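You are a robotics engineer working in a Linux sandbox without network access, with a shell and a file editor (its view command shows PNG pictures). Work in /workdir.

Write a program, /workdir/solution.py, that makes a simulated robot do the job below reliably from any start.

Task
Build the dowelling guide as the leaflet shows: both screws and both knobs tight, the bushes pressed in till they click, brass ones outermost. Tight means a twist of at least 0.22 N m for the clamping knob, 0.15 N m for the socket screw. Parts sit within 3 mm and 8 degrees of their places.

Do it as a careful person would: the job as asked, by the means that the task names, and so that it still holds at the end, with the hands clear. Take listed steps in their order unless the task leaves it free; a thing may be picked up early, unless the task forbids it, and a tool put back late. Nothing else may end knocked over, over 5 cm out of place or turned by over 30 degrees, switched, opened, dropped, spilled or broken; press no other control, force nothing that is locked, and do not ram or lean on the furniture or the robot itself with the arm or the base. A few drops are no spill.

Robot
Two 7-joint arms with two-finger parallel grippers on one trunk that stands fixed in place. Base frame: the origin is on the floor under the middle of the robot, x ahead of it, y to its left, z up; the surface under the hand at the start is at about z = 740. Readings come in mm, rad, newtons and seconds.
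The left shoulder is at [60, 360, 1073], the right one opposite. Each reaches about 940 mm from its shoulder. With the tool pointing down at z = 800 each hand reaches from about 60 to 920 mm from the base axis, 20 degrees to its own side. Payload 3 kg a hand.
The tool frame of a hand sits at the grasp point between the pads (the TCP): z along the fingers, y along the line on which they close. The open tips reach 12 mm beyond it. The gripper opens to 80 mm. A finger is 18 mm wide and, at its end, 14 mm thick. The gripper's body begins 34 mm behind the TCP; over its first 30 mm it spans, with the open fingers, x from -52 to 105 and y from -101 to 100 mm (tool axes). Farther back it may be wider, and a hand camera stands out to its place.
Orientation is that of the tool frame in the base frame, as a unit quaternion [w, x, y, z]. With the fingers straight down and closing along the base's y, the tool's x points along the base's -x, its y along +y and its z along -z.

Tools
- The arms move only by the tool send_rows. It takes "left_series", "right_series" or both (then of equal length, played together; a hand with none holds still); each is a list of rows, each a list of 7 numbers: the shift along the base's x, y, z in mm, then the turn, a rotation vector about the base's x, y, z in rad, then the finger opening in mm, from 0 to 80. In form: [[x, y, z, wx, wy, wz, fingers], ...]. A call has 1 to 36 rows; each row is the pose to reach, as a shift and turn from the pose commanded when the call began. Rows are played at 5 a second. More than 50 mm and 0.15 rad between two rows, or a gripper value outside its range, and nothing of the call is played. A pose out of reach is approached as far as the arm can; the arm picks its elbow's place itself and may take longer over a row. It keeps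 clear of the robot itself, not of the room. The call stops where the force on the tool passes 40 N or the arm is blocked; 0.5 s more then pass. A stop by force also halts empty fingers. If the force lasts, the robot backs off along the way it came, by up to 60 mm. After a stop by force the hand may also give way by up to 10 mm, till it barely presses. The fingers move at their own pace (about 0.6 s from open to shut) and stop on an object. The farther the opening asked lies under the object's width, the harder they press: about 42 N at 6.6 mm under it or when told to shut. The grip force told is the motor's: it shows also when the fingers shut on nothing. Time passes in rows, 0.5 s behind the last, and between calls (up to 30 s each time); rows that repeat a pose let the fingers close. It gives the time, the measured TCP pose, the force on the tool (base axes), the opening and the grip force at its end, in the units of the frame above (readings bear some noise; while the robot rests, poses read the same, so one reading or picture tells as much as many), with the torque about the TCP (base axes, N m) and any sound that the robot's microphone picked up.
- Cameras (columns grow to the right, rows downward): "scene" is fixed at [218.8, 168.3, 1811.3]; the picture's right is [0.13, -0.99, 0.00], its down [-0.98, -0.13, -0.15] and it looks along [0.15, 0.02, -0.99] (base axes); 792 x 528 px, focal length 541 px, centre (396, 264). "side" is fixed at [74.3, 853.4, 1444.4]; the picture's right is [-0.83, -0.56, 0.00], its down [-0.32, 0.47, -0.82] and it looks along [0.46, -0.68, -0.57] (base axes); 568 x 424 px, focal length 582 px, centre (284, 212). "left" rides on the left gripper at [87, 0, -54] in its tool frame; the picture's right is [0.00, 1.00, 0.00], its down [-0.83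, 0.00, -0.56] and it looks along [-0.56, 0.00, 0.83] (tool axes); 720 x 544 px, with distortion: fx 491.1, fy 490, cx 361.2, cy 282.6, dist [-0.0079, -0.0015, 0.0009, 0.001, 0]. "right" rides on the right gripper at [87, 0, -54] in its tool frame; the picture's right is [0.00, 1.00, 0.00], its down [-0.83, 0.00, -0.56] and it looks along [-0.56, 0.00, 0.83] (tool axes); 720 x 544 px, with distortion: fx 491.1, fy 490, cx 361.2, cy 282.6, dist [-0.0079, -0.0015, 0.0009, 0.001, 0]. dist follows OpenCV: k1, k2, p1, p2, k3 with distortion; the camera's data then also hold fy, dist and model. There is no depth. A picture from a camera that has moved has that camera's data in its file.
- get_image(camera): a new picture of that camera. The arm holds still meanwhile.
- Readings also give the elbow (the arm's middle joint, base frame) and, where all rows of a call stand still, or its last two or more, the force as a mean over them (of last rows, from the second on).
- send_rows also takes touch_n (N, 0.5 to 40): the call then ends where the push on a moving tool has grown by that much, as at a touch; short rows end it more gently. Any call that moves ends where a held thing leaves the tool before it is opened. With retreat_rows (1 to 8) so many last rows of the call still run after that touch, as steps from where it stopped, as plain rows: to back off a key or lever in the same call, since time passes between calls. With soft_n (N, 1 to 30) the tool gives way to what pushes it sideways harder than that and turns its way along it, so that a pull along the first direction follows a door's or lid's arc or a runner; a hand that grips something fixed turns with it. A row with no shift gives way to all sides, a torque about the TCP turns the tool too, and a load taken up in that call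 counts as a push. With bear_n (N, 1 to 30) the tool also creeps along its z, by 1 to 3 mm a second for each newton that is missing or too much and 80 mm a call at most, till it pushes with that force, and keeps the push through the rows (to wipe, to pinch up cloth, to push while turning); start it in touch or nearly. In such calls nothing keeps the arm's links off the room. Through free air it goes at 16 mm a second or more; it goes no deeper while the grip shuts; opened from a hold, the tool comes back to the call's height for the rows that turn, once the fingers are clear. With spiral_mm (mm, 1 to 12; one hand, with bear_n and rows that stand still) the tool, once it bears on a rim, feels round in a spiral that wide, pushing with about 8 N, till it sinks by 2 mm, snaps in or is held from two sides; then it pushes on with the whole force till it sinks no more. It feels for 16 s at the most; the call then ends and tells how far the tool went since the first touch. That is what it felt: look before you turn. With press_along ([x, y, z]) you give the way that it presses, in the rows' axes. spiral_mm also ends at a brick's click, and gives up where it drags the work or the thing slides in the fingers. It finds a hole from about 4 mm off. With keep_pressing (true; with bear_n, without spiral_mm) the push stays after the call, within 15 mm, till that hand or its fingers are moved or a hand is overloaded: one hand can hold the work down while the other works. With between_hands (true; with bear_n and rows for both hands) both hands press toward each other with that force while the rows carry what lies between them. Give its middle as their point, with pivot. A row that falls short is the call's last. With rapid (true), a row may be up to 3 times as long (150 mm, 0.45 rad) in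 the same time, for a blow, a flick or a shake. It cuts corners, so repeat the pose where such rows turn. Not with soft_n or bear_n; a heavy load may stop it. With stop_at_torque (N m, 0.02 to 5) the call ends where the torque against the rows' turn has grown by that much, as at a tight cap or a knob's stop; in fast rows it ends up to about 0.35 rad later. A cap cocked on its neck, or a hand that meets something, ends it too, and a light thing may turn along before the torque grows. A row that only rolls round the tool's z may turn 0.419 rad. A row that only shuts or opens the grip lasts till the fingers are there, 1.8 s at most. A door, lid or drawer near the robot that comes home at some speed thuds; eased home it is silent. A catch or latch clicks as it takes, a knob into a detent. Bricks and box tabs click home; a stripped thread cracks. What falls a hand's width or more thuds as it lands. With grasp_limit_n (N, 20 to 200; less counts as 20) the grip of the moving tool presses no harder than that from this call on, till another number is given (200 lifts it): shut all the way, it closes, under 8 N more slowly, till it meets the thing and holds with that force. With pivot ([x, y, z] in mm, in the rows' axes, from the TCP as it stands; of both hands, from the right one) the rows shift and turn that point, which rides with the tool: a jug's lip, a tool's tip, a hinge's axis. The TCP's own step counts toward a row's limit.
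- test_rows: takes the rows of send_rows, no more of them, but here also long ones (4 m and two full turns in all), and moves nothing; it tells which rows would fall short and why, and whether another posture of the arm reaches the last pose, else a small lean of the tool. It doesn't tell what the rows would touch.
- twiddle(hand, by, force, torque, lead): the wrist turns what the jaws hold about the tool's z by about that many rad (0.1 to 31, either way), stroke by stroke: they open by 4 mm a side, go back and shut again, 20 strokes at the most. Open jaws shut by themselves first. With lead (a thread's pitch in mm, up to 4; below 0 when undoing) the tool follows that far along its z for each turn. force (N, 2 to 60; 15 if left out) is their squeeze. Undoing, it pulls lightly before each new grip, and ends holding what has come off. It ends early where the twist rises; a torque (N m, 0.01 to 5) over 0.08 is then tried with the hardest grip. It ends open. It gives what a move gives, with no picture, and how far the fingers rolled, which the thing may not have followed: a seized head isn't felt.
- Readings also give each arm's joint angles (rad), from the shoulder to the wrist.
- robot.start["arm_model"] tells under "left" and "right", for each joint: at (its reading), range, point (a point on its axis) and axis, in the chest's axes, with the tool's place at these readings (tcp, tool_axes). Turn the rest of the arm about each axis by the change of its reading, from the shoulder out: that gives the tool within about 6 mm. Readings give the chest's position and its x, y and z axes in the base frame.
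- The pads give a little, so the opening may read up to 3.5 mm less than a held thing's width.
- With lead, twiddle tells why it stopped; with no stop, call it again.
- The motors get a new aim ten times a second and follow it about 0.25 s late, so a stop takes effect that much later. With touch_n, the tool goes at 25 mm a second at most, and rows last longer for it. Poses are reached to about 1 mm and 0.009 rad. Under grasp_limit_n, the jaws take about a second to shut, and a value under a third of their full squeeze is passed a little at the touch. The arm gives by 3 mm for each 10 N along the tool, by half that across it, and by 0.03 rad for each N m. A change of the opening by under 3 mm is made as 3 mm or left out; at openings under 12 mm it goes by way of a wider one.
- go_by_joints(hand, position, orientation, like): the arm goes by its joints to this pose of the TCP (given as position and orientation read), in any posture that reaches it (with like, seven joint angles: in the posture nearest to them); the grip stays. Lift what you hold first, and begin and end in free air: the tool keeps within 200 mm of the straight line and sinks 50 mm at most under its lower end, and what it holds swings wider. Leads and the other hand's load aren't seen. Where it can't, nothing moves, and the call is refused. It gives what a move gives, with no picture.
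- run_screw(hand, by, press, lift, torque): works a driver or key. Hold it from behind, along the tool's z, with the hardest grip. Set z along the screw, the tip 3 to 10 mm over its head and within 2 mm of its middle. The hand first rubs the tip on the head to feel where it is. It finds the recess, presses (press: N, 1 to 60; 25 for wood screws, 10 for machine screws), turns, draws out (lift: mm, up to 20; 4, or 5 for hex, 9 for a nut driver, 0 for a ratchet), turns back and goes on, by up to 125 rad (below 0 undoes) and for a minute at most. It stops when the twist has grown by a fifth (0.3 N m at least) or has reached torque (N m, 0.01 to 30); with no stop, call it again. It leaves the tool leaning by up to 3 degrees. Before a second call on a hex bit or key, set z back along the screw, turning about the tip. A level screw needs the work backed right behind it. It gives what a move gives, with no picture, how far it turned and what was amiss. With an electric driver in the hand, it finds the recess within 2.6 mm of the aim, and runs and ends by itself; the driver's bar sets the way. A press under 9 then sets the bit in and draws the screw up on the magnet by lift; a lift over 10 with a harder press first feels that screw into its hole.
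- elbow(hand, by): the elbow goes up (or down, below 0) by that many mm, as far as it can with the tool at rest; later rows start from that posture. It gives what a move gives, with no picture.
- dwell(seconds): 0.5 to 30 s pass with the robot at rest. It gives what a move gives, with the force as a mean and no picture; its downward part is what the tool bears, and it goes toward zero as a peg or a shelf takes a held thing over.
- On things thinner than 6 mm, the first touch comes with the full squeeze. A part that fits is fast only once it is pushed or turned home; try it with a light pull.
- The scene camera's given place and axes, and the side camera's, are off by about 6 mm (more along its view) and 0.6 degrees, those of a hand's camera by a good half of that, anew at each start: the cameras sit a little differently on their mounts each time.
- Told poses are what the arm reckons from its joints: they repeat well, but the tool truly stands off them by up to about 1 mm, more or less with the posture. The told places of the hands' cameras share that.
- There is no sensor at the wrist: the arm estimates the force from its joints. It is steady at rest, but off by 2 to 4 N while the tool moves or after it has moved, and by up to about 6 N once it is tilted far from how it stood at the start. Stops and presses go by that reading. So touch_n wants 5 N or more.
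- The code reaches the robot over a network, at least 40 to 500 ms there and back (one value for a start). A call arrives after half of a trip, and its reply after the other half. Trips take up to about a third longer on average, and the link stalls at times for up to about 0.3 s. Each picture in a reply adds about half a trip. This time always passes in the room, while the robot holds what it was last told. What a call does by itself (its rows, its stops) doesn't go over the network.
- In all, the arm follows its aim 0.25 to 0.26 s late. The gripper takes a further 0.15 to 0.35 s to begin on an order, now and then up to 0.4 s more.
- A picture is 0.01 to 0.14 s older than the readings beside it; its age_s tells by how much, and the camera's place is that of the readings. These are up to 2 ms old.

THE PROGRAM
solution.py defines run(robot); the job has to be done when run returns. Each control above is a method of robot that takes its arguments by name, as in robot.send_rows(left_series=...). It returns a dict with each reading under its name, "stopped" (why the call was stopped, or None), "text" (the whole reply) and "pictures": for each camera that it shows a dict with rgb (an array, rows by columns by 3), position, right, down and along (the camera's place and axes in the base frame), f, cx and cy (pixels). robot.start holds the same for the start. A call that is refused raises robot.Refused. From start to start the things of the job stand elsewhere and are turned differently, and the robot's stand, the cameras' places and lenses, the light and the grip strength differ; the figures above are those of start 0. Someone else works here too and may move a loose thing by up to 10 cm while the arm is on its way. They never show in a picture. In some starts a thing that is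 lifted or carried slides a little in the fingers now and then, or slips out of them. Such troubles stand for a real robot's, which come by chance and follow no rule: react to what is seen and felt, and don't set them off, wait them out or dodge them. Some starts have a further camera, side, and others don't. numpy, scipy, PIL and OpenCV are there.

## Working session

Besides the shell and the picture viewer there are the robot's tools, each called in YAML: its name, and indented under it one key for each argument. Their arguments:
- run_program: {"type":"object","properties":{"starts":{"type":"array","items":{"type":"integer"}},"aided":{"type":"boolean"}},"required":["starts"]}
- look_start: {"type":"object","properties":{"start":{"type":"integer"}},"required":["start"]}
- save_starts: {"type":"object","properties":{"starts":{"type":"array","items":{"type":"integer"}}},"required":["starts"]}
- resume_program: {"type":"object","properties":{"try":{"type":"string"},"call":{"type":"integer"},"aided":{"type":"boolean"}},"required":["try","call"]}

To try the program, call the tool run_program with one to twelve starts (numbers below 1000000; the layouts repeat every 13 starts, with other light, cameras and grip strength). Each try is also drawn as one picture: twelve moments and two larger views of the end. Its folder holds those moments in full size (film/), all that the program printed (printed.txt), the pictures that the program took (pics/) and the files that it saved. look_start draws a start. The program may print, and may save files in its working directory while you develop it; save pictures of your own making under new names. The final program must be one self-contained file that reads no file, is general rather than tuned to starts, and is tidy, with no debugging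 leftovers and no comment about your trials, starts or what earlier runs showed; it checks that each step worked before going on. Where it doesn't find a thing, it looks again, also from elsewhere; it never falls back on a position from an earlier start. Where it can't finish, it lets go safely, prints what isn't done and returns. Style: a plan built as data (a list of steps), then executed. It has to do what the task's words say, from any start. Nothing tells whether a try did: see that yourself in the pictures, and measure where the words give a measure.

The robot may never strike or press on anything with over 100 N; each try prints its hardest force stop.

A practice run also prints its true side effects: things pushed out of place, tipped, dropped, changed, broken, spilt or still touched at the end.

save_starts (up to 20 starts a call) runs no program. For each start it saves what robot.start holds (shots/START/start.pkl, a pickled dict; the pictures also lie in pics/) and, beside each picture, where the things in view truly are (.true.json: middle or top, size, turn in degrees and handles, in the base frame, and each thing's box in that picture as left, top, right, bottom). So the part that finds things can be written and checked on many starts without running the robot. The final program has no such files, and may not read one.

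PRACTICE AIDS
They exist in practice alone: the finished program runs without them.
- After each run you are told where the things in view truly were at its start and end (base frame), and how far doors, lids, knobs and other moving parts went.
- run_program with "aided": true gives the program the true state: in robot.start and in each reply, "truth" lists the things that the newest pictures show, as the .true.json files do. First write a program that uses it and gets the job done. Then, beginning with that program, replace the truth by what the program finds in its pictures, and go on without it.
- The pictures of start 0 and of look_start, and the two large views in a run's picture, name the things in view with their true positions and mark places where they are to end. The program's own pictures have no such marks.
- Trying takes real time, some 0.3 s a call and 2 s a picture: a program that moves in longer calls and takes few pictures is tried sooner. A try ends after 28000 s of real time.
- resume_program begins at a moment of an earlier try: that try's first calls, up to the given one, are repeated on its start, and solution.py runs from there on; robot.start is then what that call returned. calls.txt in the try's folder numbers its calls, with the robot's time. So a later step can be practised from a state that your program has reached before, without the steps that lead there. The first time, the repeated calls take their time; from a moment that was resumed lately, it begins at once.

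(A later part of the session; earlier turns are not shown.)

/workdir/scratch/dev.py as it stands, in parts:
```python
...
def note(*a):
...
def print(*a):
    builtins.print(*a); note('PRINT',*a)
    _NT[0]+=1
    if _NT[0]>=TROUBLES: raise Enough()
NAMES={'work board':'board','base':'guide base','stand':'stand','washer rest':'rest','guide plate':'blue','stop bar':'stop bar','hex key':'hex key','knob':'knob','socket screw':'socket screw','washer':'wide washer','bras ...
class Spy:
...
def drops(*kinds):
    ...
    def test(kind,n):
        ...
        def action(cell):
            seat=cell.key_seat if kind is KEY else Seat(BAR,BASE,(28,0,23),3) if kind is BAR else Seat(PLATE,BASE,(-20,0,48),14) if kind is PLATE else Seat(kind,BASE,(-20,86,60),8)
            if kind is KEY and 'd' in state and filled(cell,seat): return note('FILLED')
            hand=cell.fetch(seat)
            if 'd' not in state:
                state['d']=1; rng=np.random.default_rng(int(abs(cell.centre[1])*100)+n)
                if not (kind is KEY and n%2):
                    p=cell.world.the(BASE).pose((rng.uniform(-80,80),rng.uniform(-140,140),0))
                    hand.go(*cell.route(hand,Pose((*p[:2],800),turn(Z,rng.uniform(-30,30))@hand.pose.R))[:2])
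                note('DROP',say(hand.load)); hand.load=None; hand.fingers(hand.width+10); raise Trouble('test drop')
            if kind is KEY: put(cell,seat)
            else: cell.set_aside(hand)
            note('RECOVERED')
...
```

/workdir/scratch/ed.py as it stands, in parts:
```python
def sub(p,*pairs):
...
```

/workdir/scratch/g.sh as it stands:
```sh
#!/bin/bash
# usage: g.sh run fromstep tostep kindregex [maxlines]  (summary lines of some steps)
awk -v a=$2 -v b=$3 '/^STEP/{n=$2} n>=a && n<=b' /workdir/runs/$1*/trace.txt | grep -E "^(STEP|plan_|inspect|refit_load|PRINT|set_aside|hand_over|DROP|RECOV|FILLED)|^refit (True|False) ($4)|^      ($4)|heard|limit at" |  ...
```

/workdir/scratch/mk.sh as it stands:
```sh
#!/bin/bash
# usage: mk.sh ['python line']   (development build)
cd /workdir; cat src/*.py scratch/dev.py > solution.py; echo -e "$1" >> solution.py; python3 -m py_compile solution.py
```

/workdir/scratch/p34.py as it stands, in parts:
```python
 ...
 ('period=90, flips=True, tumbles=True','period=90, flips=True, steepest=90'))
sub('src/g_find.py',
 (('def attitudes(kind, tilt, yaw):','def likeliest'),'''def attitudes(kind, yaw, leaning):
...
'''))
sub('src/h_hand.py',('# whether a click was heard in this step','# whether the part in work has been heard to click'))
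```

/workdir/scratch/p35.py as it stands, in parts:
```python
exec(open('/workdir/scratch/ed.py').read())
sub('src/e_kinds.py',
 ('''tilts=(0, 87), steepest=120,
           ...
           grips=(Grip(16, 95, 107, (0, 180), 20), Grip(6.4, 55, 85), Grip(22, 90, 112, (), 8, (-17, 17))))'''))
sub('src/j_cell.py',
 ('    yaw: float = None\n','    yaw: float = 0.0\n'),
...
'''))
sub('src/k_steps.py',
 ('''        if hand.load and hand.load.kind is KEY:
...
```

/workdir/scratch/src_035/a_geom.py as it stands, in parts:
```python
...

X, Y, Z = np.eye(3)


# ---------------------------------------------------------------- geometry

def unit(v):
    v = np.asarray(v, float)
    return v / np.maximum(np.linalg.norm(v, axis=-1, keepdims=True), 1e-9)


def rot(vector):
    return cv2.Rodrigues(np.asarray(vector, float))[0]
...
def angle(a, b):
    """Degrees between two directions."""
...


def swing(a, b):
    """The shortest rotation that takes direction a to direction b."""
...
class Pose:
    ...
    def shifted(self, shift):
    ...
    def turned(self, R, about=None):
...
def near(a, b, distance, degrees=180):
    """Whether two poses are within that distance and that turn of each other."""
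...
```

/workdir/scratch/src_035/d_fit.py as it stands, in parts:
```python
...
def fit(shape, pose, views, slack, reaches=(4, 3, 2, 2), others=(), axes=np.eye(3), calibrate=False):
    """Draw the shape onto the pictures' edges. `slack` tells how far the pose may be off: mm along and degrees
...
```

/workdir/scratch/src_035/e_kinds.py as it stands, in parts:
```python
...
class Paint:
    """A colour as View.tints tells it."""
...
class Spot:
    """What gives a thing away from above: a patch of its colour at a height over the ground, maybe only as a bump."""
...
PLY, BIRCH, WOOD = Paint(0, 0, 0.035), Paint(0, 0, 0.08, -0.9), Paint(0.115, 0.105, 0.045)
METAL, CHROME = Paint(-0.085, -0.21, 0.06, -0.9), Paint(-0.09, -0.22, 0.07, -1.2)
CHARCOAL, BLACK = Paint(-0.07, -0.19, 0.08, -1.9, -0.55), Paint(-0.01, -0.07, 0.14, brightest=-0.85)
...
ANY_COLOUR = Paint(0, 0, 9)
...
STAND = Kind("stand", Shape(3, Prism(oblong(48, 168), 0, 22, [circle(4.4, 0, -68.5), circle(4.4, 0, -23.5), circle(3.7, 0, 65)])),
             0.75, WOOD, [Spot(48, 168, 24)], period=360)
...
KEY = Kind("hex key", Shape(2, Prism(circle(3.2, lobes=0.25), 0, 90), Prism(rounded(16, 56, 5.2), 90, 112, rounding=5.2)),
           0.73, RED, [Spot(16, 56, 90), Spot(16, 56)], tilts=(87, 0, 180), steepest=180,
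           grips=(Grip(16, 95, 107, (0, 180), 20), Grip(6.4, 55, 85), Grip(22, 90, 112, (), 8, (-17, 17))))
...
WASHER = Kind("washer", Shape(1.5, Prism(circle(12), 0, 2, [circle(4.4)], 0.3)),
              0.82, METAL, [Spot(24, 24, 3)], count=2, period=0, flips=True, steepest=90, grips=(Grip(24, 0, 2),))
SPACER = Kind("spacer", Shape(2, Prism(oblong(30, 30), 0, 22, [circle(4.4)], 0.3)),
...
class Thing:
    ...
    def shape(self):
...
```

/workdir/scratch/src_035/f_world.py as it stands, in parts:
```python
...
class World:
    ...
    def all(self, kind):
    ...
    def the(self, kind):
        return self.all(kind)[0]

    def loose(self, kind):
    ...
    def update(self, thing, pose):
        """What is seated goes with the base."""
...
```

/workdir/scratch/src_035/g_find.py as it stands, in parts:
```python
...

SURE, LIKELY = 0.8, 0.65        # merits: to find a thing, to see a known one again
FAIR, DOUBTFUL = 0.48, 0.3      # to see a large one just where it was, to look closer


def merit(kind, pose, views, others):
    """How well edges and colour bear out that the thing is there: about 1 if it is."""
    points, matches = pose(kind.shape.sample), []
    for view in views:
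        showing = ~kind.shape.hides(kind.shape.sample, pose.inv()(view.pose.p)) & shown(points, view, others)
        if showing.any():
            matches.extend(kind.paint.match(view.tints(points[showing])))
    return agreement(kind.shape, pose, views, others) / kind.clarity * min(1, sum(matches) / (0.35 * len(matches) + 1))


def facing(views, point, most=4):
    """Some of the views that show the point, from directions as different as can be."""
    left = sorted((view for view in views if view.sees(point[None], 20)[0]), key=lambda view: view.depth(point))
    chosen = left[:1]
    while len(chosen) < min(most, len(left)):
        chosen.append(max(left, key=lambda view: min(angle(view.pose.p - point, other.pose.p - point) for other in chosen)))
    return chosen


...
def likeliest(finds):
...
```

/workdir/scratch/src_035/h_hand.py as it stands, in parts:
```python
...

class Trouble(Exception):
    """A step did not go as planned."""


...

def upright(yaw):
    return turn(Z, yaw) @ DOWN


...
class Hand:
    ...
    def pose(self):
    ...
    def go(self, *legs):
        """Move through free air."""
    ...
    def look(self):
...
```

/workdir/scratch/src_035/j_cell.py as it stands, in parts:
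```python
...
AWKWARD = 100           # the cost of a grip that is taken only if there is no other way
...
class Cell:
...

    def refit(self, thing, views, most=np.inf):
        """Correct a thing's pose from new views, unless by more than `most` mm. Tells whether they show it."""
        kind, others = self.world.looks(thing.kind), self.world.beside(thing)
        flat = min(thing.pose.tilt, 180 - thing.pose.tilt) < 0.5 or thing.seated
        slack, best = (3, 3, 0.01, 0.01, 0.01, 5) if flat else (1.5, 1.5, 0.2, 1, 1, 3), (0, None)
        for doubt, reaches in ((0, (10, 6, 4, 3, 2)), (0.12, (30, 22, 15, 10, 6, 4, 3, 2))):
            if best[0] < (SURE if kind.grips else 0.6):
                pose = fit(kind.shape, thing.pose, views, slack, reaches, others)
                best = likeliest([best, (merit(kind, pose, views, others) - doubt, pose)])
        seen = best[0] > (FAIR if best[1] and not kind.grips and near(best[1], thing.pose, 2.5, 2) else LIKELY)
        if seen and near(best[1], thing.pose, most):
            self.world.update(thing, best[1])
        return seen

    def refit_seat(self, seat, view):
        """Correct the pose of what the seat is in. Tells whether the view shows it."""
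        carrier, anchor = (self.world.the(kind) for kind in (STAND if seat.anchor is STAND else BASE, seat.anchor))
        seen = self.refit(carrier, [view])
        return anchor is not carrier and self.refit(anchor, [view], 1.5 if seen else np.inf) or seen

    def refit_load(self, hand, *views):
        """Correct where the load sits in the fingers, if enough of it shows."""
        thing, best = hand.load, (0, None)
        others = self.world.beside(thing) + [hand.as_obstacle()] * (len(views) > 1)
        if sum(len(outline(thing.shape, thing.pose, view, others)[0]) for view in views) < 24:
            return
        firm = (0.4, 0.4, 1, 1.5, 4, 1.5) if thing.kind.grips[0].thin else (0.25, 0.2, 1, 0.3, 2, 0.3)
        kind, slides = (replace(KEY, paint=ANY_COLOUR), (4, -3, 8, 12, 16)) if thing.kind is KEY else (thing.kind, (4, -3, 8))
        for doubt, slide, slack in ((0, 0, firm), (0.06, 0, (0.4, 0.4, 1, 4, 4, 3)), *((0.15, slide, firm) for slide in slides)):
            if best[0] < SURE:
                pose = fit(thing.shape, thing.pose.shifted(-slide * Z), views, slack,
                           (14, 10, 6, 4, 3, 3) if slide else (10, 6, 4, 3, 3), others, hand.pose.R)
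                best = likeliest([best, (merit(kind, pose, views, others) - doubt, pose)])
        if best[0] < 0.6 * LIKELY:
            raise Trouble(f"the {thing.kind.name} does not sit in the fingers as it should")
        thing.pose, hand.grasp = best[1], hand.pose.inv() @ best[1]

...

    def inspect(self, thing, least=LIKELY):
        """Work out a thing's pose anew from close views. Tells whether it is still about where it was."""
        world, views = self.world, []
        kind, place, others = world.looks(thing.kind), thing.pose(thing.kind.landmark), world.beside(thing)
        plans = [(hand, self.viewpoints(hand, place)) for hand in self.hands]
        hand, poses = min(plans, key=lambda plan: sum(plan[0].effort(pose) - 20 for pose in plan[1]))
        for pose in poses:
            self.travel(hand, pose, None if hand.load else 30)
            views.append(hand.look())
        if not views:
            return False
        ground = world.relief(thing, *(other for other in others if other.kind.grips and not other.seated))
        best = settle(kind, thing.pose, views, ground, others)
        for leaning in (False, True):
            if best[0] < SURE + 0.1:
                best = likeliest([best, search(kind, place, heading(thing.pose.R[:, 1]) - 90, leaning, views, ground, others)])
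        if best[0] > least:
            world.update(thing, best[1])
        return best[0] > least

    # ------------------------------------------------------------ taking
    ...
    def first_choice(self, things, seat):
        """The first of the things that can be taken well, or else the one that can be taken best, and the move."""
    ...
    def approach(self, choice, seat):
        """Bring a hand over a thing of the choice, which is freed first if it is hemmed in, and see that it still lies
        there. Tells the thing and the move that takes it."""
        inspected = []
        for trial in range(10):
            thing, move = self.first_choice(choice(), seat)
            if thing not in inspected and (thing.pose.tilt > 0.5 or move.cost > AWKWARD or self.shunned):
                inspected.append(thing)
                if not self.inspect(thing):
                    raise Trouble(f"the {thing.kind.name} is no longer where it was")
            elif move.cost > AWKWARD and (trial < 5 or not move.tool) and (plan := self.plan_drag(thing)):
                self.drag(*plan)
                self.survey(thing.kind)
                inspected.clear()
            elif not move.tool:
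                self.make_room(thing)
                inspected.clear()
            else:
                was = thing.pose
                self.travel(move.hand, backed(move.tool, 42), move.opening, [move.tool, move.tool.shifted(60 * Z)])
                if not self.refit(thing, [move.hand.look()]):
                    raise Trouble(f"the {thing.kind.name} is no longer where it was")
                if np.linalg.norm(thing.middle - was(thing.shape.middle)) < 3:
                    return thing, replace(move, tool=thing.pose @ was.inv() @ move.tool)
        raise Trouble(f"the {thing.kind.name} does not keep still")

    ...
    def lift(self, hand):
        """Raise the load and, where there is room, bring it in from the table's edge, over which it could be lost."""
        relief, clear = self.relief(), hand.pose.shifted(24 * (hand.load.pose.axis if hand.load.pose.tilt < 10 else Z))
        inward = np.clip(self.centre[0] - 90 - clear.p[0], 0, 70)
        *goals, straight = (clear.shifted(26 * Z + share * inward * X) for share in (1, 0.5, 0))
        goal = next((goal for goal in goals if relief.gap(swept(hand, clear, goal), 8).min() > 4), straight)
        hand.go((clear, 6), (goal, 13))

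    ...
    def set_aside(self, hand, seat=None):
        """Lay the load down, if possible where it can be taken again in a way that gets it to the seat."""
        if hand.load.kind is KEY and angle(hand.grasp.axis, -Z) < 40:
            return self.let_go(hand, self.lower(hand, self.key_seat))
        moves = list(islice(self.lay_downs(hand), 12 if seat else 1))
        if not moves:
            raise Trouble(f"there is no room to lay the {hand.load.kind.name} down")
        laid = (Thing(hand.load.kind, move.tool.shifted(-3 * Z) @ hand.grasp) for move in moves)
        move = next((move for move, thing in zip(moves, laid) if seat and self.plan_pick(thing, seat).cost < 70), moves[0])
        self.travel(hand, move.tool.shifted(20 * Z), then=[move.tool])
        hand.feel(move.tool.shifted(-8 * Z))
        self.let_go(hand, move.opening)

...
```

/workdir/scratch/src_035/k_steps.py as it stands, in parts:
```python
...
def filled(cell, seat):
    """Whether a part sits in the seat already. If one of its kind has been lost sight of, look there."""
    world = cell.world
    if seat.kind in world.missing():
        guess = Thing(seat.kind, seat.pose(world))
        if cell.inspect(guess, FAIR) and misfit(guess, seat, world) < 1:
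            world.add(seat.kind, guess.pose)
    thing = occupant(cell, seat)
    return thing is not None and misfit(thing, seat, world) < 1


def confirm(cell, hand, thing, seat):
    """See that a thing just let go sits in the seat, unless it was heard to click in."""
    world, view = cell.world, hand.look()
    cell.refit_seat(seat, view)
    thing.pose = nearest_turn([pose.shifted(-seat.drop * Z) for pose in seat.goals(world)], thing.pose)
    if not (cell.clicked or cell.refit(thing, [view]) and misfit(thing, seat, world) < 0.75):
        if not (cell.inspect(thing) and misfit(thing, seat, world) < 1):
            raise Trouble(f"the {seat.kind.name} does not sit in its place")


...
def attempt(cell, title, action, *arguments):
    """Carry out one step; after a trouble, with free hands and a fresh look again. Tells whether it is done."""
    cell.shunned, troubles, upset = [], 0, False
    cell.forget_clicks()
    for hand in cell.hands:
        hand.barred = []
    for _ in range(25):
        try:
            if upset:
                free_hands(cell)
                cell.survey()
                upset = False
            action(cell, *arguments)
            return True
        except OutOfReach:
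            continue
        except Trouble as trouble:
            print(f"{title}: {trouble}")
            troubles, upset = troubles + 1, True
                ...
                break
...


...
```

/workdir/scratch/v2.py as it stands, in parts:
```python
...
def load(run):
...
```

```bash
cd /workdir && python3 - <<'E'
exec(open('/workdir/scratch/ed.py').read())
sub('src/a_geom.py',('''X, Y, Z = np.eye(3)

''','''X, Y, Z = np.eye(3)


class Trouble(Exception):
    """A step did not go as planned."""


class OutOfReach(Trouble):
    """The arm cannot make a planned move. Nothing has been upset."""

'''))
sub('src/h_hand.py',(('class Trouble(Exception)','def upright'),''))
sub('src/e_kinds.py',
 ('''METAL, CHROME = Paint(-0.085, -0.21, 0.06, -0.9), Paint(-0.09, -0.22, 0.07, -1.2)''',
  '''METAL, TIN, CHROME = Paint(-0.085, -0.21, 0.06, -0.9), Paint(-0.075, -0.19, 0.07, -0.9), Paint(-0.09, -0.22, 0.07, -1.2)'''),
 ('0.82, METAL, [Spot(24, 24, 3)]','0.82, TIN, [Spot(24, 24, 3)]'))
sub('src/f_world.py',('''        return self.all(kind)[0]
''','''        if not self.all(kind):
            raise Trouble(f"the {kind.name} is not to be found")
        return self.all(kind)[0]
'''))
sub('src/g_find.py',(('SURE, LIKELY = ','def merit'),'''SURE, LIKELY = 0.8, 0.65        # merits: to find a thing, to see a known one again
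FAIR, DOUBTFUL = 0.45, 0.3      # to see it just where it was, to look closer


'''),
('''def facing(views''','''def borne_out(thing, worth, pose, least):
    """Whether a find shows a known thing again. The merit `least` will do if it is just where it was."""
    return worth > max(least, LIKELY) or worth > least and np.linalg.norm(pose(thing.shape.middle) - thing.middle) < 2.5


def facing(views'''))
sub('src/j_cell.py',
 ('def refit(self, thing, views, most=np.inf):','def refit(self, thing, view, least=FAIR, most=np.inf):'),
 ('''"""Correct a thing's pose from new views, unless by more than `most` mm. Tells whether they show it."""''',
  '''"""Correct a thing's pose from a new view, unless by more than `most` mm. Tells whether the view shows it."""'''),
 ('''                pose = fit(kind.shape, thing.pose, views, slack, reaches, others)
                best = likeliest([best, (merit(kind, pose, views, others) - doubt, pose)])
        seen = best[0] > (FAIR if best[1] and not kind.grips and near(best[1], thing.pose, 2.5, 2) else LIKELY)
''','''                pose = fit(kind.shape, thing.pose, [view], slack, reaches, others)
                best = likeliest([best, (merit(kind, pose, [view], others) - doubt, pose)])
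        seen = borne_out(thing, *best, least)
'''),
 ('''        seen = self.refit(carrier, [view])
        return anchor is not carrier and self.refit(anchor, [view], 1.5 if seen else np.inf) or seen''',
  '''        seen = self.refit(carrier, view)
        return anchor is not carrier and self.refit(anchor, view, most=1.5 if seen else np.inf) or seen'''),
 ('''        kind, slides = (replace(KEY, paint=ANY_COLOUR), (4, -3, 8, 12, 16)) if thing.kind is KEY else (thing.kind, (4, -3, 8))
''','''        kind, slides = replace(thing.kind, paint=ANY_COLOUR), (4, -3, 8, 12, 16) if thing.kind is KEY else (4, -3, 8)
'''),
 ('def inspect(self, thing, least=LIKELY):','def inspect(self, thing, least=FAIR):'),
 ('''        if best[0] > least:
            world.update(thing, best[1])
        return best[0] > least
''','''        if seen := borne_out(thing, *best, least):
            world.update(thing, best[1])
        return seen
'''),
 ('''        inspected = []
        for trial in range(10):
            thing, move = self.first_choice(choice(), seat)
            if thing not in inspected and (thing.pose.tilt > 0.5 or move.cost > AWKWARD or self.shunned):
''','''        inspected, doubted = [], []
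        for trial in range(12):
            thing, move = self.first_choice(choice(), seat)
            if thing not in inspected and (thing in doubted or thing.pose.tilt > 0.5 or move.cost > AWKWARD or self.shunned):
'''),
 ('''                if not self.refit(thing, [move.hand.look()]):
                    raise Trouble(f"the {thing.kind.name} is no longer where it was")
                if np.linalg.norm(''','''                if not self.refit(thing, move.hand.look()):
                    if thing in doubted:
                        raise Trouble(f"the {thing.kind.name} is no longer where it was")
                    doubted.append(thing)
                    inspected.clear()
                elif np.linalg.norm('''),
 ('''        relief, clear = self.relief(), hand.pose.shifted(24 * (hand.load.pose.axis if hand.load.pose.tilt < 10 else Z))
''','''        if hand.load.kind is KEY and 1 < hand.load.pose.tilt < 12:      # askew in its hole, it would take the stand along
            hand.go((hand.pose.turned(swing(hand.load.pose.axis, Z), hand.load.pose(10 * Z)), 2))
        relief, clear = self.relief(), hand.pose.shifted(24 * Z)
'''),
 ('''        if hand.load.kind is KEY and angle(hand.grasp.axis, -Z) < 40:''','''        if hand.load.kind is KEY and angle(hand.grasp.axis, -Z) < 40 and self.world.all(STAND):'''),
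)
sub('src/k_steps.py',('cell.inspect(guess, FAIR)','cell.inspect(guess)'),('cell.refit(thing, [view]) and','cell.refit(thing, view, LIKELY) and'))
E
grep -n "refit(" src/*.py | cut -c1-140
```

```text
src/j_cell.py:205:    def refit(self, thing, view, least=FAIR, most=np.inf):
src/j_cell.py:222:        seen = self.refit(carrier, view)
src/j_cell.py:223:        return anchor is not carrier and self.refit(anchor, view, most=1.5 if seen else np.inf) or seen
src/j_cell.py:367:                if not self.refit(thing, move.hand.look()):
src/k_steps.py:42:    if not (cell.clicked or cell.refit(thing, view, LIKELY) and misfit(thing, seat, world) < 0.75):
```

```bash
cd /workdir && python3 - <<'E'
exec(open('/workdir/scratch/ed.py').read())
sub('src/j_cell.py',
 ('''                if not self.refit(thing, move.hand.look()):
                    if thing in doubted:
                        raise Trouble(f"the {thing.kind.name} is no longer where it was")
                    doubted.append(thing)
''','''                if not self.refit(thing, move.hand.look()) and thing not in doubted:
                    doubted.append(thing)
'''))
sub('src/k_steps.py',('''        except Trouble as trouble:
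            print(f"{title}: {trouble}")''','''        except Exception as trouble:
            print(f"{title}: {trouble}")'''))
sub('scratch/dev.py',('''    builtins.print(*a); note('PRINT',*a)
''','''    builtins.print(*a); note('PRINT',*a)
    import sys
    if sys.exc_info()[0] not in (None,Trouble): builtins.print(traceback.format_exc()[-1200:]); note(traceback.format_exc())
'''),
('''                if not (kind is KEY and n%2):''','''                if kind is not KEY:'''))
E
grep -n "plan_pick" runs/035_start105/trace.txt | cut -c1-150 | tail -12; scratch/g.sh 035_start105 3 9 "washer " 60 | tail -32
```

```text
503:plan_pick NONE moved [0. 0. 0.]  cpu 4.1
504:plan_pick cost 24.8 right p[379.6 179.7 764.7] lean 0 yaw 106 held[-0.   0.  12.7] psi 0 w 24 o 36 moved [0. 0. 0.]  cpu 0.9
563:plan_pick NONE moved [0. 0. 0.]  cpu 4.1
564:plan_pick cost 24.8 right p[379.6 179.7 764.7] lean 0 yaw 106 held[-0.   0.  12.7] psi 0 w 24 o 36 moved [0. 0. 0.]  cpu 1.0
623:plan_pick NONE moved [0. 0. 0.]  cpu 4.5
624:plan_pick cost 24.8 right p[379.6 179.7 764.7] lean 0 yaw 106 held[-0.   0.  12.7] psi 0 w 24 o 36 moved [0. 0. 0.]  cpu 1.1
683:plan_pick NONE moved [0. 0. 0.]  cpu 4.0
684:plan_pick cost 24.8 right p[379.6 179.7 764.7] lean 0 yaw 106 held[-0.   0.  12.7] psi 0 w 24 o 36 moved [0. 0. 0.]  cpu 1.0
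744:plan_pick NONE moved [0. 0. 0.]  cpu 4.4
745:plan_pick cost 24.8 right p[379.6 179.7 764.7] lean 0 yaw 106 held[-0.   0.  12.7] psi 0 w 24 o 36 moved [0. 0. 0.]  cpu 1.1
804:plan_pick NONE moved [0. 0. 0.]  cpu 4.1
805:plan_pick cost 24.8 right p[379.6 179.7 764.7] lean 0 yaw 106 held[-0.   0.  12.7] psi 0 w 24 o 36 moved [0. 0. 0.]  cpu 1.0
refit_load washer [597.7 251.  816.8] yaw -0.7 tilt 1.5 err[-0.3  0.  -0.2] yaw -90.0 tilt 2 grasp [-0.1  0.6  7. ] rot 6.2  [0.87]
plan_put cost 1.9 left p[501.4 126.2 821. ] lean 6 yaw -79 held[ 0.7 -0.5  8. ] psi 6 w 24 o 36
DROP washer [546.1 105.2 860.2] yaw -28.2 tilt 1.4 err[ 0.1 -0.8 -0.8] yaw -118.0 tilt 2
PRINT drop washer: test drop
      washer rest [569.4 249.6 759. ] yaw -90.3 tilt 0.0 
      washer [388.4 257.1 753. ] yaw -48.3 tilt 0.0 err[-0.6 -0.9 -0. ] yaw -108.0 tilt 0
      washer [547.8 105.5 777.9] yaw -0.0 tilt 12.8 err[-0.2 -0.5 -0.1] yaw -117.0 tilt 10  [0.77, 1.03, 1.0, 0.99, 1.01, 0.94] cpu 4.2
plan_pick NONE  cpu 4.2
plan_pick cost 23.8 left p[388.4 257.1 764.7] lean 0 yaw -48 held[ 0.   0.  12.7] psi 0 w 24 o 36  cpu 1.0
refit False washer [388.4 257.1 753. ] yaw -48.3 tilt 0.0 err[ 9.4 77.1 -0. ] yaw -108.0 tilt 0 [0.01, 0.02]
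PRINT drop washer: the washer is no longer where it was
      washer rest [569.4 249.6 759. ] yaw -90.3 tilt 0.0 
      washer [547.8 105.5 777.9] yaw 92.5 tilt 12.8 err[-0.2 -0.5 -0.1] yaw -117.0 tilt 10
      washer [379.6 179.7 753. ] yaw 1.5 tilt 0.0 err[ 0.6 -0.3 -0. ] yaw -108.0 tilt 0  [0.88, 0.93, 0.98, 0.78, 0.95, 0.96] cpu 4.3
plan_pick NONE  cpu 4.1
plan_pick cost 24.8 right p[379.6 179.7 764.7] lean 0 yaw 106 held[-0.   0.  12.7] psi 0 w 24 o 36
refit False washer [379.6 179.7 753. ] yaw 1.5 tilt 0.0 err[ 0.6 -0.3 -0. ] yaw -108.0 tilt 0 [0.6, 0.6]
PRINT drop washer: the washer is no longer where it was
      washer rest [569.4 249.6 759. ] yaw -90.3 tilt 0.0 
      washer [547.8 105.5 777.9] yaw 92.5 tilt 12.8 err[-0.2 -0.5 -0.1] yaw -117.0 tilt 10
      washer [379.6 179.7 753. ] yaw 1.5 tilt 0.0 err[ 0.6 -0.3 -0. ] yaw -108.0 tilt 0  [0.94, 0.87, 0.98, 0.93, 0.95, 0.89] cpu 3.7
plan_pick NONE  cpu 4.1
plan_pick cost 24.8 right p[379.6 179.7 764.7] lean 0 yaw 106 held[-0.   0.  12.7] psi 0 w 24 o 36  cpu 1.0
refit False washer [379.6 179.7 753. ] yaw 1.5 tilt 0.0 err[ 0.6 -0.3 -0. ] yaw -108.0 tilt 0 [0.56, 0.56]
PRINT drop washer: the washer is no longer where it was
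      washer rest [569.4 249.6 759. ] yaw -90.3 tilt 0.0 err[-0.6 -0.4 -0. ] yaw 0.0 tilt 0
      washer [547.8 105.5 777.9] yaw 92.5 tilt 12.8 err[-0.2 -0.5 -0.1] yaw -117.0 tilt 10
      washer [379.6 179.7 753. ] yaw 1.5 tilt 0.0 err[ 0.6 -0.3 -0. ] yaw -108.0 tilt 0  [0.81, 1.0, 1.03, 0.98, 0.93, 0.94] cpu 3.5
plan_pick NONE  cpu 4.5
plan_pick cost 24.8 right p[379.6 179.7 764.7] lean 0 yaw 106 held[-0.   0.  12.7] psi 0 w 24 o 36  cpu 1.1
refit False washer [379.6 179.7 753. ] yaw 1.5 tilt 0.0 err[ 0.6 -0.3 -0. ] yaw -108.0 tilt 0 [0.6, 0.58]
PRINT drop washer: the washer is no longer where it was
```

```bash
cd /workdir && scratch/mk.sh 'LIMIT=1500; TROUBLES=12; drops(KEY,KEY,KEY,KEY,KEY,WASHER,KEY)'
```

```text
(no output)
```

run_program:
  starts: [102,107,108,109]
  aided: true

```text
start 102: the program ran to its end; ended at 539 s after 408 calls; force stops 0; side effects: none; picture: runs/036_start102/film.png
truly, at the start (base frame, mm): dowelling guide base middle [481.0, 65.0, 788.0], turned -90.0 degrees; aluminium stop bar middle [590.0, 47.0, 761.0], turned 70.0 degrees; blue guide plate middle [382.0, 65.0, 757.0], turned -90.0 degrees; spacer block middle [252.0, 50.0, 754.0], turned -141.0 degrees; wide washer middle [492.0, 250.0, 767.0], turned -90.0 degrees; spacer block middle [261.0, -65.0, 758.0], turned -62.0 degrees; wide washer middle [548.0, 250.0, 767.0], turned -90.0 degrees; clamping knob middle [346.0, 297.0, 765.0], turned 134.0 degrees; socket screw middle [565.0, -55.0, 757.0], turned -51.0 degrees; clamping knob middle [305.0, -157.0, 765.0], turned -31.0 degrees; socket screw middle [250.0, -125.0, 747.0], turned 147.0 degrees; brass bush middle [569.0, 207.0, 762.0], turned 21.0 degrees; steel bush middle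 [513.0, 202.0, 762.0], turned 28.0 degrees; steel bush middle [383.0, -115.0, 762.0], turned -98.0 degrees; brass bush middle [262.0, 327.0, 749.0], turned 7.0 degrees; t-handle hex key middle [582.0, -125.0, 810.0], turned -90.0 degrees
truly, at the end (base frame, mm): dowelling guide base middle [481.0, 65.0, 788.0], turned -90.0 degrees; aluminium stop bar middle [590.0, 47.0, 761.0], turned 70.0 degrees; blue guide plate middle [382.0, 65.0, 757.0], turned -90.0 degrees; spacer block middle [252.0, 50.0, 754.0], turned -141.0 degrees; wide washer middle [398.0, 235.0, 753.0], turned -68.0 degrees; spacer block middle [261.0, -65.0, 758.0], turned -63.0 degrees; wide washer middle [548.0, 250.0, 767.0], turned -90.0 degrees; clamping knob middle [346.0, 297.0, 765.0], turned 134.0 degrees; socket screw middle [565.0, -55.0, 757.0], turned -51.0 degrees; clamping knob middle [305.0, -157.0, 765.0], turned -31.0 degrees; socket screw middle [250.0, -125.0, 747.0], turned 147.0 degrees; brass bush middle [569.0, 207.0, 762.0], turned 21.0 degrees; steel bush middle [513.0, 202.0, 762.0], turned 28.0 degrees; steel bush middle [383.0, -115.0, 762.0], turned -98.0 degrees; brass bush middle [262.0, 327.0, 749.0], turned 7.0 degrees; cork rubbing block middle [372.0, 473.0, 758.0], turned -82.0 degrees
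drop hex key: test drop
drop hex key: test drop
drop hex key: test drop
drop hex key: test drop
drop hex key: test drop
drop washer: test drop
drop hex key: test drop
The dowelling guide is built.
last step 9 calls 408 sim 539.0 real 556 cpu 52

start 107: the program ran to its end; ended at 632 s after 437 calls; force stops 0; side effects: none; picture: runs/036_start107/film.png
truly, at the start (base frame, mm): dowelling guide base middle [481.0, 115.0, 788.0], turned -90.0 degrees; aluminium stop bar middle [575.0, 115.0, 761.0], turned -90.0 degrees; blue guide plate middle [382.0, 115.0, 757.0], turned -90.0 degrees; spacer block middle [269.0, 324.0, 761.0], turned 65.0 degrees; wide washer middle [492.0, 300.0, 767.0], turned -90.0 degrees; spacer block middle [310.0, -50.0, 763.0], turned -85.0 degrees; wide washer middle [548.0, 300.0, 767.0], turned -90.0 degrees; clamping knob middle [365.0, 260.0, 765.0], turned 93.0 degrees; socket screw middle [643.0, 145.0, 745.0], turned 52.0 degrees; clamping knob middle [646.0, -1.0, 755.0], turned -103.0 degrees; socket screw middle [262.0, 143.0, 748.0], turned -55.0 degrees; brass bush middle [581.0, 230.0, 762.0], turned -57.0 degrees; steel bush middle [265.0, -58.0, 753.0], turned 126.0 degrees; steel bush middle [239.0, 10.0, 750.0], turned 15.0 degrees; brass bush middle [263.0, 184.0, 753.0], turned -29.0 degrees; dark filler stick middle [366.0, 407.0, 765.0], turned 90.0 degrees
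truly, at the end (base frame, mm): dowelling guide base middle [481.0, 115.0, 788.0], turned -90.0 degrees; aluminium stop bar middle [575.0, 115.0, 761.0], turned -90.0 degrees; blue guide plate middle [382.0, 115.0, 757.0], turned -90.0 degrees; spacer block middle [269.0, 324.0, 761.0], turned 65.0 degrees; wide washer middle [501.0, 110.0, 778.0], turned -96.0 degrees; spacer block middle [310.0, -50.0, 763.0], turned -85.0 degrees; wide washer middle [420.0, 304.0, 753.0], turned -179.0 degrees; clamping knob middle [365.0, 260.0, 765.0], turned 94.0 degrees; socket screw middle [643.0, 145.0, 745.0], turned 52.0 degrees; clamping knob middle [646.0, -1.0, 755.0], turned -103.0 degrees; socket screw middle [262.0, 143.0, 748.0], turned -55.0 degrees; brass bush middle [581.0, 230.0, 762.0], turned -57.0 degrees; steel bush middle [265.0, -58.0, 753.0], turned 126.0 degrees; steel bush middle [239.0, 10.0, 750.0], turned 15.0 degrees; brass bush middle [263.0, 184.0, 753.0], turned -29.0 degrees; pale filler stick middle [366.0, 457.0, 765.0], turned 90.0 degrees
drop hex key: test drop
drop hex key: test drop
drop hex key: test drop
drop hex key: test drop
drop hex key: test drop
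drop washer: test drop
drop hex key: test drop
The dowelling guide is built.
last step 9 calls 437 sim 631.8 real 604 cpu 65

start 108: the program ran to its end; ended at 559 s after 430 calls; force stops 0; side effects: none; picture: runs/036_start108/film.png
truly, at the start (base frame, mm): dowelling guide base middle [531.0, -85.0, 788.0], turned -90.0 degrees; aluminium stop bar middle [641.0, -48.0, 761.0], turned 54.0 degrees; blue guide plate middle [432.0, -85.0, 757.0], turned -90.0 degrees; spacer block middle [341.0, 48.0, 763.0], turned 158.0 degrees; wide washer middle [542.0, 100.0, 767.0], turned -90.0 degrees; spacer block middle [359.0, -190.0, 763.0], turned -10.0 degrees; wide washer middle [598.0, 100.0, 767.0], turned -90.0 degrees; clamping knob middle [405.0, 146.0, 765.0], turned 76.0 degrees; socket screw middle [672.0, -143.0, 748.0], turned -99.0 degrees; clamping knob middle [342.0, -247.0, 765.0], turned -117.0 degrees; socket screw middle [542.0, -231.0, 757.0], turned -30.0 degrees; brass bush middle [604.0, 51.0, 762.0], turned -111.0 degrees; steel bush middle [290.0, -77.0, 750.0], turned -14.0 degrees; steel bush middle [334.0, -147.0, 762.0], turned -95.0 degrees; brass bush middle [665.0, -208.0, 753.0], turned -107.0 degrees; t-handle hex key middle [632.0, -275.0, 810.0], turned -90.0 degrees
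truly, at the end (base frame, mm): dowelling guide base middle [531.0, -85.0, 788.0], turned -90.0 degrees; aluminium stop bar middle [641.0, -48.0, 761.0], turned 54.0 degrees; blue guide plate middle [432.0, -85.0, 757.0], turned -90.0 degrees; spacer block middle [341.0, 48.0, 763.0], turned 158.0 degrees; wide washer middle [451.0, 85.0, 753.0], turned 23.0 degrees; spacer block middle [359.0, -190.0, 763.0], turned -10.0 degrees; wide washer middle [598.0, 100.0, 767.0], turned -90.0 degrees; clamping knob middle [405.0, 146.0, 765.0], turned 76.0 degrees; socket screw middle [672.0, -143.0, 748.0], turned -99.0 degrees; clamping knob middle [342.0, -247.0, 765.0], turned -117.0 degrees; socket screw middle [542.0, -231.0, 757.0], turned -30.0 degrees; brass bush middle [604.0, 51.0, 762.0], turned -111.0 degrees; steel bush middle [290.0, -77.0, 750.0], turned -14.0 degrees; steel bush middle [334.0, -147.0, 762.0], turned -95.0 degrees; brass bush middle [665.0, -208.0, 753.0], turned -107.0 degrees; caddy middle [492.0, -451.0, 755.0], turned -90.0 degrees
drop hex key: test drop
drop hex key: test drop
drop hex key: test drop
drop hex key: test drop
drop hex key: test drop
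drop washer: test drop
drop hex key: test drop
The dowelling guide is built.
last step 9 calls 430 sim 559.0 real 578 cpu 58

start 109: the program ran to its end; ended at 676 s after 418 calls; force stops 1, the hardest at 40 N; side effects: none; picture: runs/036_start109/film.png
truly, at the start (base frame, mm): dowelling guide base middle [531.0, 65.0, 788.0], turned -90.0 degrees; aluminium stop bar middle [643.0, 112.0, 761.0], turned -71.0 degrees; blue guide plate middle [432.0, 65.0, 757.0], turned -90.0 degrees; spacer block middle [313.0, 188.0, 758.0], turned 134.0 degrees; wide washer middle [542.0, 250.0, 767.0], turned -90.0 degrees; spacer block middle [299.0, 126.0, 753.0], turned 14.0 degrees; wide washer middle [598.0, 250.0, 767.0], turned -90.0 degrees; clamping knob middle [415.0, 299.0, 765.0], turned 45.0 degrees; socket screw middle [460.0, -170.0, 757.0], turned -179.0 degrees; clamping knob middle [447.0, -92.0, 765.0], turned 100.0 degrees; socket screw middle [611.0, -44.0, 757.0], turned -11.0 degrees; brass bush middle [284.0, 60.0, 750.0], turned -109.0 degrees; steel bush middle [338.0, -18.0, 762.0], turned 13.0 degrees; steel bush middle [460.0, 199.0, 762.0], turned 98.0 degrees; brass bush middle [673.0, 2.0, 753.0], turned -97.0 degrees; t-handle hex key middle [632.0, -125.0, 810.0], turned -90.0 degrees
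truly, at the end (base frame, mm): dowelling guide base middle [531.0, 65.0, 788.0], turned -90.0 degrees; aluminium stop bar middle [643.0, 112.0, 761.0], turned -71.0 degrees; blue guide plate middle [432.0, 65.0, 757.0], turned -90.0 degrees; spacer block middle [312.0, 188.0, 758.0], turned 134.0 degrees; wide washer middle [395.0, 215.0, 753.0], turned -68.0 degrees; spacer block middle [299.0, 126.0, 753.0], turned 14.0 degrees; wide washer middle [598.0, 250.0, 767.0], turned -90.0 degrees; clamping knob middle [415.0, 299.0, 765.0], turned 45.0 degrees; socket screw middle [460.0, -170.0, 757.0], turned -179.0 degrees; clamping knob middle [447.0, -92.0, 765.0], turned 100.0 degrees; socket screw middle [611.0, -44.0, 757.0], turned -11.0 degrees; brass bush middle [284.0, 60.0, 750.0], turned -109.0 degrees; steel bush middle [338.0, -18.0, 762.0], turned 13.0 degrees; steel bush middle [460.0, 199.0, 762.0], turned 98.0 degrees; brass bush middle [673.0, 2.0, 753.0], turned -97.0 degrees; cork rubbing block middle [422.0, 473.0, 758.0], turned -82.0 degrees
drop hex key: test drop
drop hex key: test drop
drop hex key: test drop
drop hex key: test drop
drop hex key: test drop
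drop washer: test drop
drop hex key: test drop
The dowelling guide is built.
last step 9 calls 418 sim 676.1 real 626 cpu 52
```

```bash
cd /workdir && for s in 102 107 108 109; do echo == $s; grep -E "^(FILLED|RECOV)|^      (hex|stand)" runs/036_start$s/trace.txt | cut -c1-62 | awk '{printf "%s%s", $0, (NR%3?" |":"\n")}' | sed 's/  */ /g'; echo; done
```

```text
== 102
 stand [ 516.3 -125.1 763. ] yaw -90.0 tilt 0.0 | hex key [ 582. -125. 809.7] yaw -179.7 tilt 0.1 | stand [ 516.3 -125.1 763. ] yaw -90.0 tilt 0.0 
 hex key [ 581.9 -125.1 809.6] yaw 179.8 tilt 0.0 [0.9 |FILLED | stand [ 516.3 -125.1 763. ] yaw -90.0 tilt 0.0 
 hex key [ 582.5 -125. 809.9] yaw 179.7 tilt 0.3 [0.9 |FILLED | stand [ 516.3 -125.1 763. ] yaw -90.0 tilt 0.0 
 hex key [ 583.6 -125.4 809.5] yaw 178.5 tilt 1.0 [1.0 |FILLED | stand [ 516.3 -125.1 763. ] yaw -90.0 tilt 0.0 
 hex key [ 583. -125.3 809.1] yaw 178.2 tilt 0.2 [1.0 |FILLED | stand [ 516.3 -125.1 763. ] yaw -90.0 tilt 0.0 
 hex key [ 579.3 -123.4 809.1] yaw 178.4 tilt 4.5 [1.0 |FILLED | stand [ 516.3 -125.1 763. ] yaw -90.0 tilt 0.0 
 hex key [ 579.3 -123.4 809.1] yaw 178.4 tilt 4.5 |RECOVERED | stand [ 517.8 -125. 763. ] yaw -89.9 tilt 0.0 
 hex key [ 590.3 -124.3 809.8] yaw 178.7 tilt 3.0 [0.2 |FILLED |
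== 107
 stand [516.1 -75.3 763. ] yaw -90.0 tilt 0.0 | hex key [582.5 -75.3 808.9] yaw -180.0 tilt 0.3 | stand [516.1 -75.3 763. ] yaw -90.0 tilt 0.0 
 hex key [578.5 -73.7 808.6] yaw 179.9 tilt 4.4 [0.98, |FILLED | stand [516.1 -75.3 763. ] yaw -90.0 tilt 0.0 
 hex key [578.3 -75. 808.7] yaw 0.0 tilt 4.7 [0.87, 0. |FILLED | stand [516.1 -75.3 763. ] yaw -90.0 tilt 0.0 
 hex key [582.4 -76. 809.5] yaw 179.6 tilt 1.1 [0.83, |FILLED | stand [516.1 -75.3 763. ] yaw -90.0 tilt 0.0 
 hex key [586. -75.9 810. ] yaw -0.4 tilt 4.2 [0.93, 0 |FILLED | stand [516.1 -75.3 763. ] yaw -90.0 tilt 0.0 
 hex key [583. -77.1 809.2] yaw 179.7 tilt 1.3 [0.99, |FILLED | stand [516.1 -75.3 763. ] yaw -90.0 tilt 0.0 
 hex key [583. -77.1 809.2] yaw 179.7 tilt 1.3 |RECOVERED | stand [516.1 -75.3 763. ] yaw -90.0 tilt 0.0 
 hex key [581.7 -75.1 808.5] yaw -0.6 tilt 0.3 [0.25, 0 |FILLED |
== 108
 stand [ 566.3 -274.3 763. ] yaw -90.0 tilt 0.0 | hex key [ 632.1 -274.4 810. ] yaw 0.2 tilt 0.1 | stand [ 566.3 -274.3 763. ] yaw -90.0 tilt 0.0 
 hex key [ 628.6 -273.2 809.3] yaw -0.0 tilt 5.2 [0.95 |FILLED | stand [ 566.3 -274.3 763. ] yaw -90.0 tilt 0.0 
 hex key [ 630.7 -275. 809.7] yaw -0.2 tilt 2.2 [0.94 |FILLED | stand [ 566.3 -274.3 763. ] yaw -90.0 tilt 0.0 
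 hex key [ 632.3 -275.5 809.4] yaw -0.6 tilt 2.8 [0.92 |FILLED | stand [ 566.3 -274.3 763. ] yaw -90.0 tilt 0.0 
 hex key [ 634.4 -275. 809.3] yaw -1.3 tilt 2.2 [0.96 |FILLED | stand [ 567.6 -274.1 763. ] yaw -89.5 tilt 0.0 
 hex key [ 634.2 -273.3 809.5] yaw -1.7 tilt 0.2 [0.98 |FILLED | stand [ 567.6 -274.1 763. ] yaw -89.5 tilt 0.0 
 hex key [ 634.2 -273.3 809.5] yaw -1.7 tilt 0.2 |RECOVERED | stand [ 569. -274. 763.] yaw -89.7 tilt 0.0 
 hex key [ 637.1 -275.8 809.3] yaw -2.0 tilt 1.2 [0.26 |FILLED |
== 109
 stand [ 566.1 -125.4 763. ] yaw -90.0 tilt 0.0 | hex key [ 632. -125.3 809.3] yaw 0.1 tilt 0.2 | stand [ 566.1 -125.4 763. ] yaw -90.0 tilt 0.0 
 hex key [ 632.8 -126.8 809.3] yaw -179.7 tilt 2.5 [1. |FILLED | stand [ 566.1 -125.4 763. ] yaw -90.0 tilt 0.0 
 hex key [ 631.9 -124.5 810.1] yaw 0.7 tilt 0.5 [0.99, |FILLED | stand [ 566.1 -125.4 763. ] yaw -90.0 tilt 0.0 
 hex key [ 632. -124.7 809.6] yaw 0.7 tilt 0.5 [0.98, |FILLED | stand [ 566.1 -125.4 763. ] yaw -90.0 tilt 0.0 
 hex key [ 633. -123.2 809.5] yaw -178.7 tilt 2.3 [0. |FILLED | stand [ 566.1 -125.4 763. ] yaw -90.0 tilt 0.0 
 hex key [ 632.1 -124.7 809.9] yaw 1.2 tilt 0.1 [0.97, |FILLED | stand [ 566.1 -125.4 763. ] yaw -90.0 tilt 0.0 
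 hex key [ 632.1 -124.7 809.9] yaw 1.2 tilt 0.1 |RECOVERED | stand [ 566.1 -125.4 763. ] yaw -90.0 tilt 0.0 
 hex key [ 629. -124.6 808.6] yaw -179.2 tilt 4.3 [0. |FILLED |
```

```bash
cd /workdir && cat src/*.py > scratch/clean.py && cat > scratch/lint.py <<'E'
import ast,re,sys,collections
src=open('/workdir/scratch/clean.py').read(); t=ast.parse(src)
used=collections.Counter()
for n in ast.walk(t):
    if isinstance(n,ast.Name) and isinstance(n.ctx,ast.Load): used[n.id]+=1
    if isinstance(n,ast.Attribute) and isinstance(n.ctx,ast.Load): used[n.attr]+=1
for n in ast.walk(t):
    if isinstance(n,(ast.FunctionDef,ast.ClassDef)) and not used[n.name] and not n.name.startswith('__'): print('unused def',n.name)
    if isinstance(n,ast.Attribute) and isinstance(n.ctx,ast.Store) and not used[n.attr]: print('unused attr',n.attr)
    if isinstance(n,ast.Name) and isinstance(n.ctx,ast.Store) and not used[n.id] and n.id!='_': print('unused name',n.id,n.lineno)
    if isinstance(n,ast.alias) and not used[n.asname or n.name]: print('unused import',n.name)
    if isinstance(n,ast.FunctionDef):
        loads={m.id for m in ast.walk(n) if isinstance(m,ast.Name) and isinstance(m.ctx,ast.Load)}
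        for m in ast.walk(n):
            if isinstance(m,ast.Name) and isinstance(m.ctx,ast.Store) and m.id not in loads and m.id!='_': print('unused local',n.name,m.id)
        for a in n.args.args:
            if a.arg not in loads and a.arg not in('self','cls'): print('unused arg',n.name,a.arg)
import builtins
defined={n.name for n in ast.walk(t) if isinstance(n,(ast.FunctionDef,ast.ClassDef))}|{n.id for n in ast.walk(t) if isinstance(n,ast.Name) and isinstance(n.ctx,ast.Store)}|{n.arg for n in ast.walk(t) if isinstance(n,ast.arg)}|{n.asname or n.name for n in ast.walk(t) if isinstance(n,ast.alias)}|{n.name for n in ast.walk(t) if isinstance(n,ast.ExceptHandler)}|set(dir(builtins))
print('undefined',{n.id for n in ast.walk(t) if isinstance(n,ast.Name)}-defined)
L=src.split('\n'); print(len(L),'lines;',collections.Counter(min(len(l)//5*5,150) for l in L if len(l)>120))
E
python3 scratch/lint.py; awk 'length>120 {print FILENAME":"FNR": "length}' src/*.py | wc -l
```

```text
unused arg meeting barred
unused def on_level
undefined set()
2162 lines; Counter({120: 25, 125: 13, 130: 9, 140: 2})
49
```

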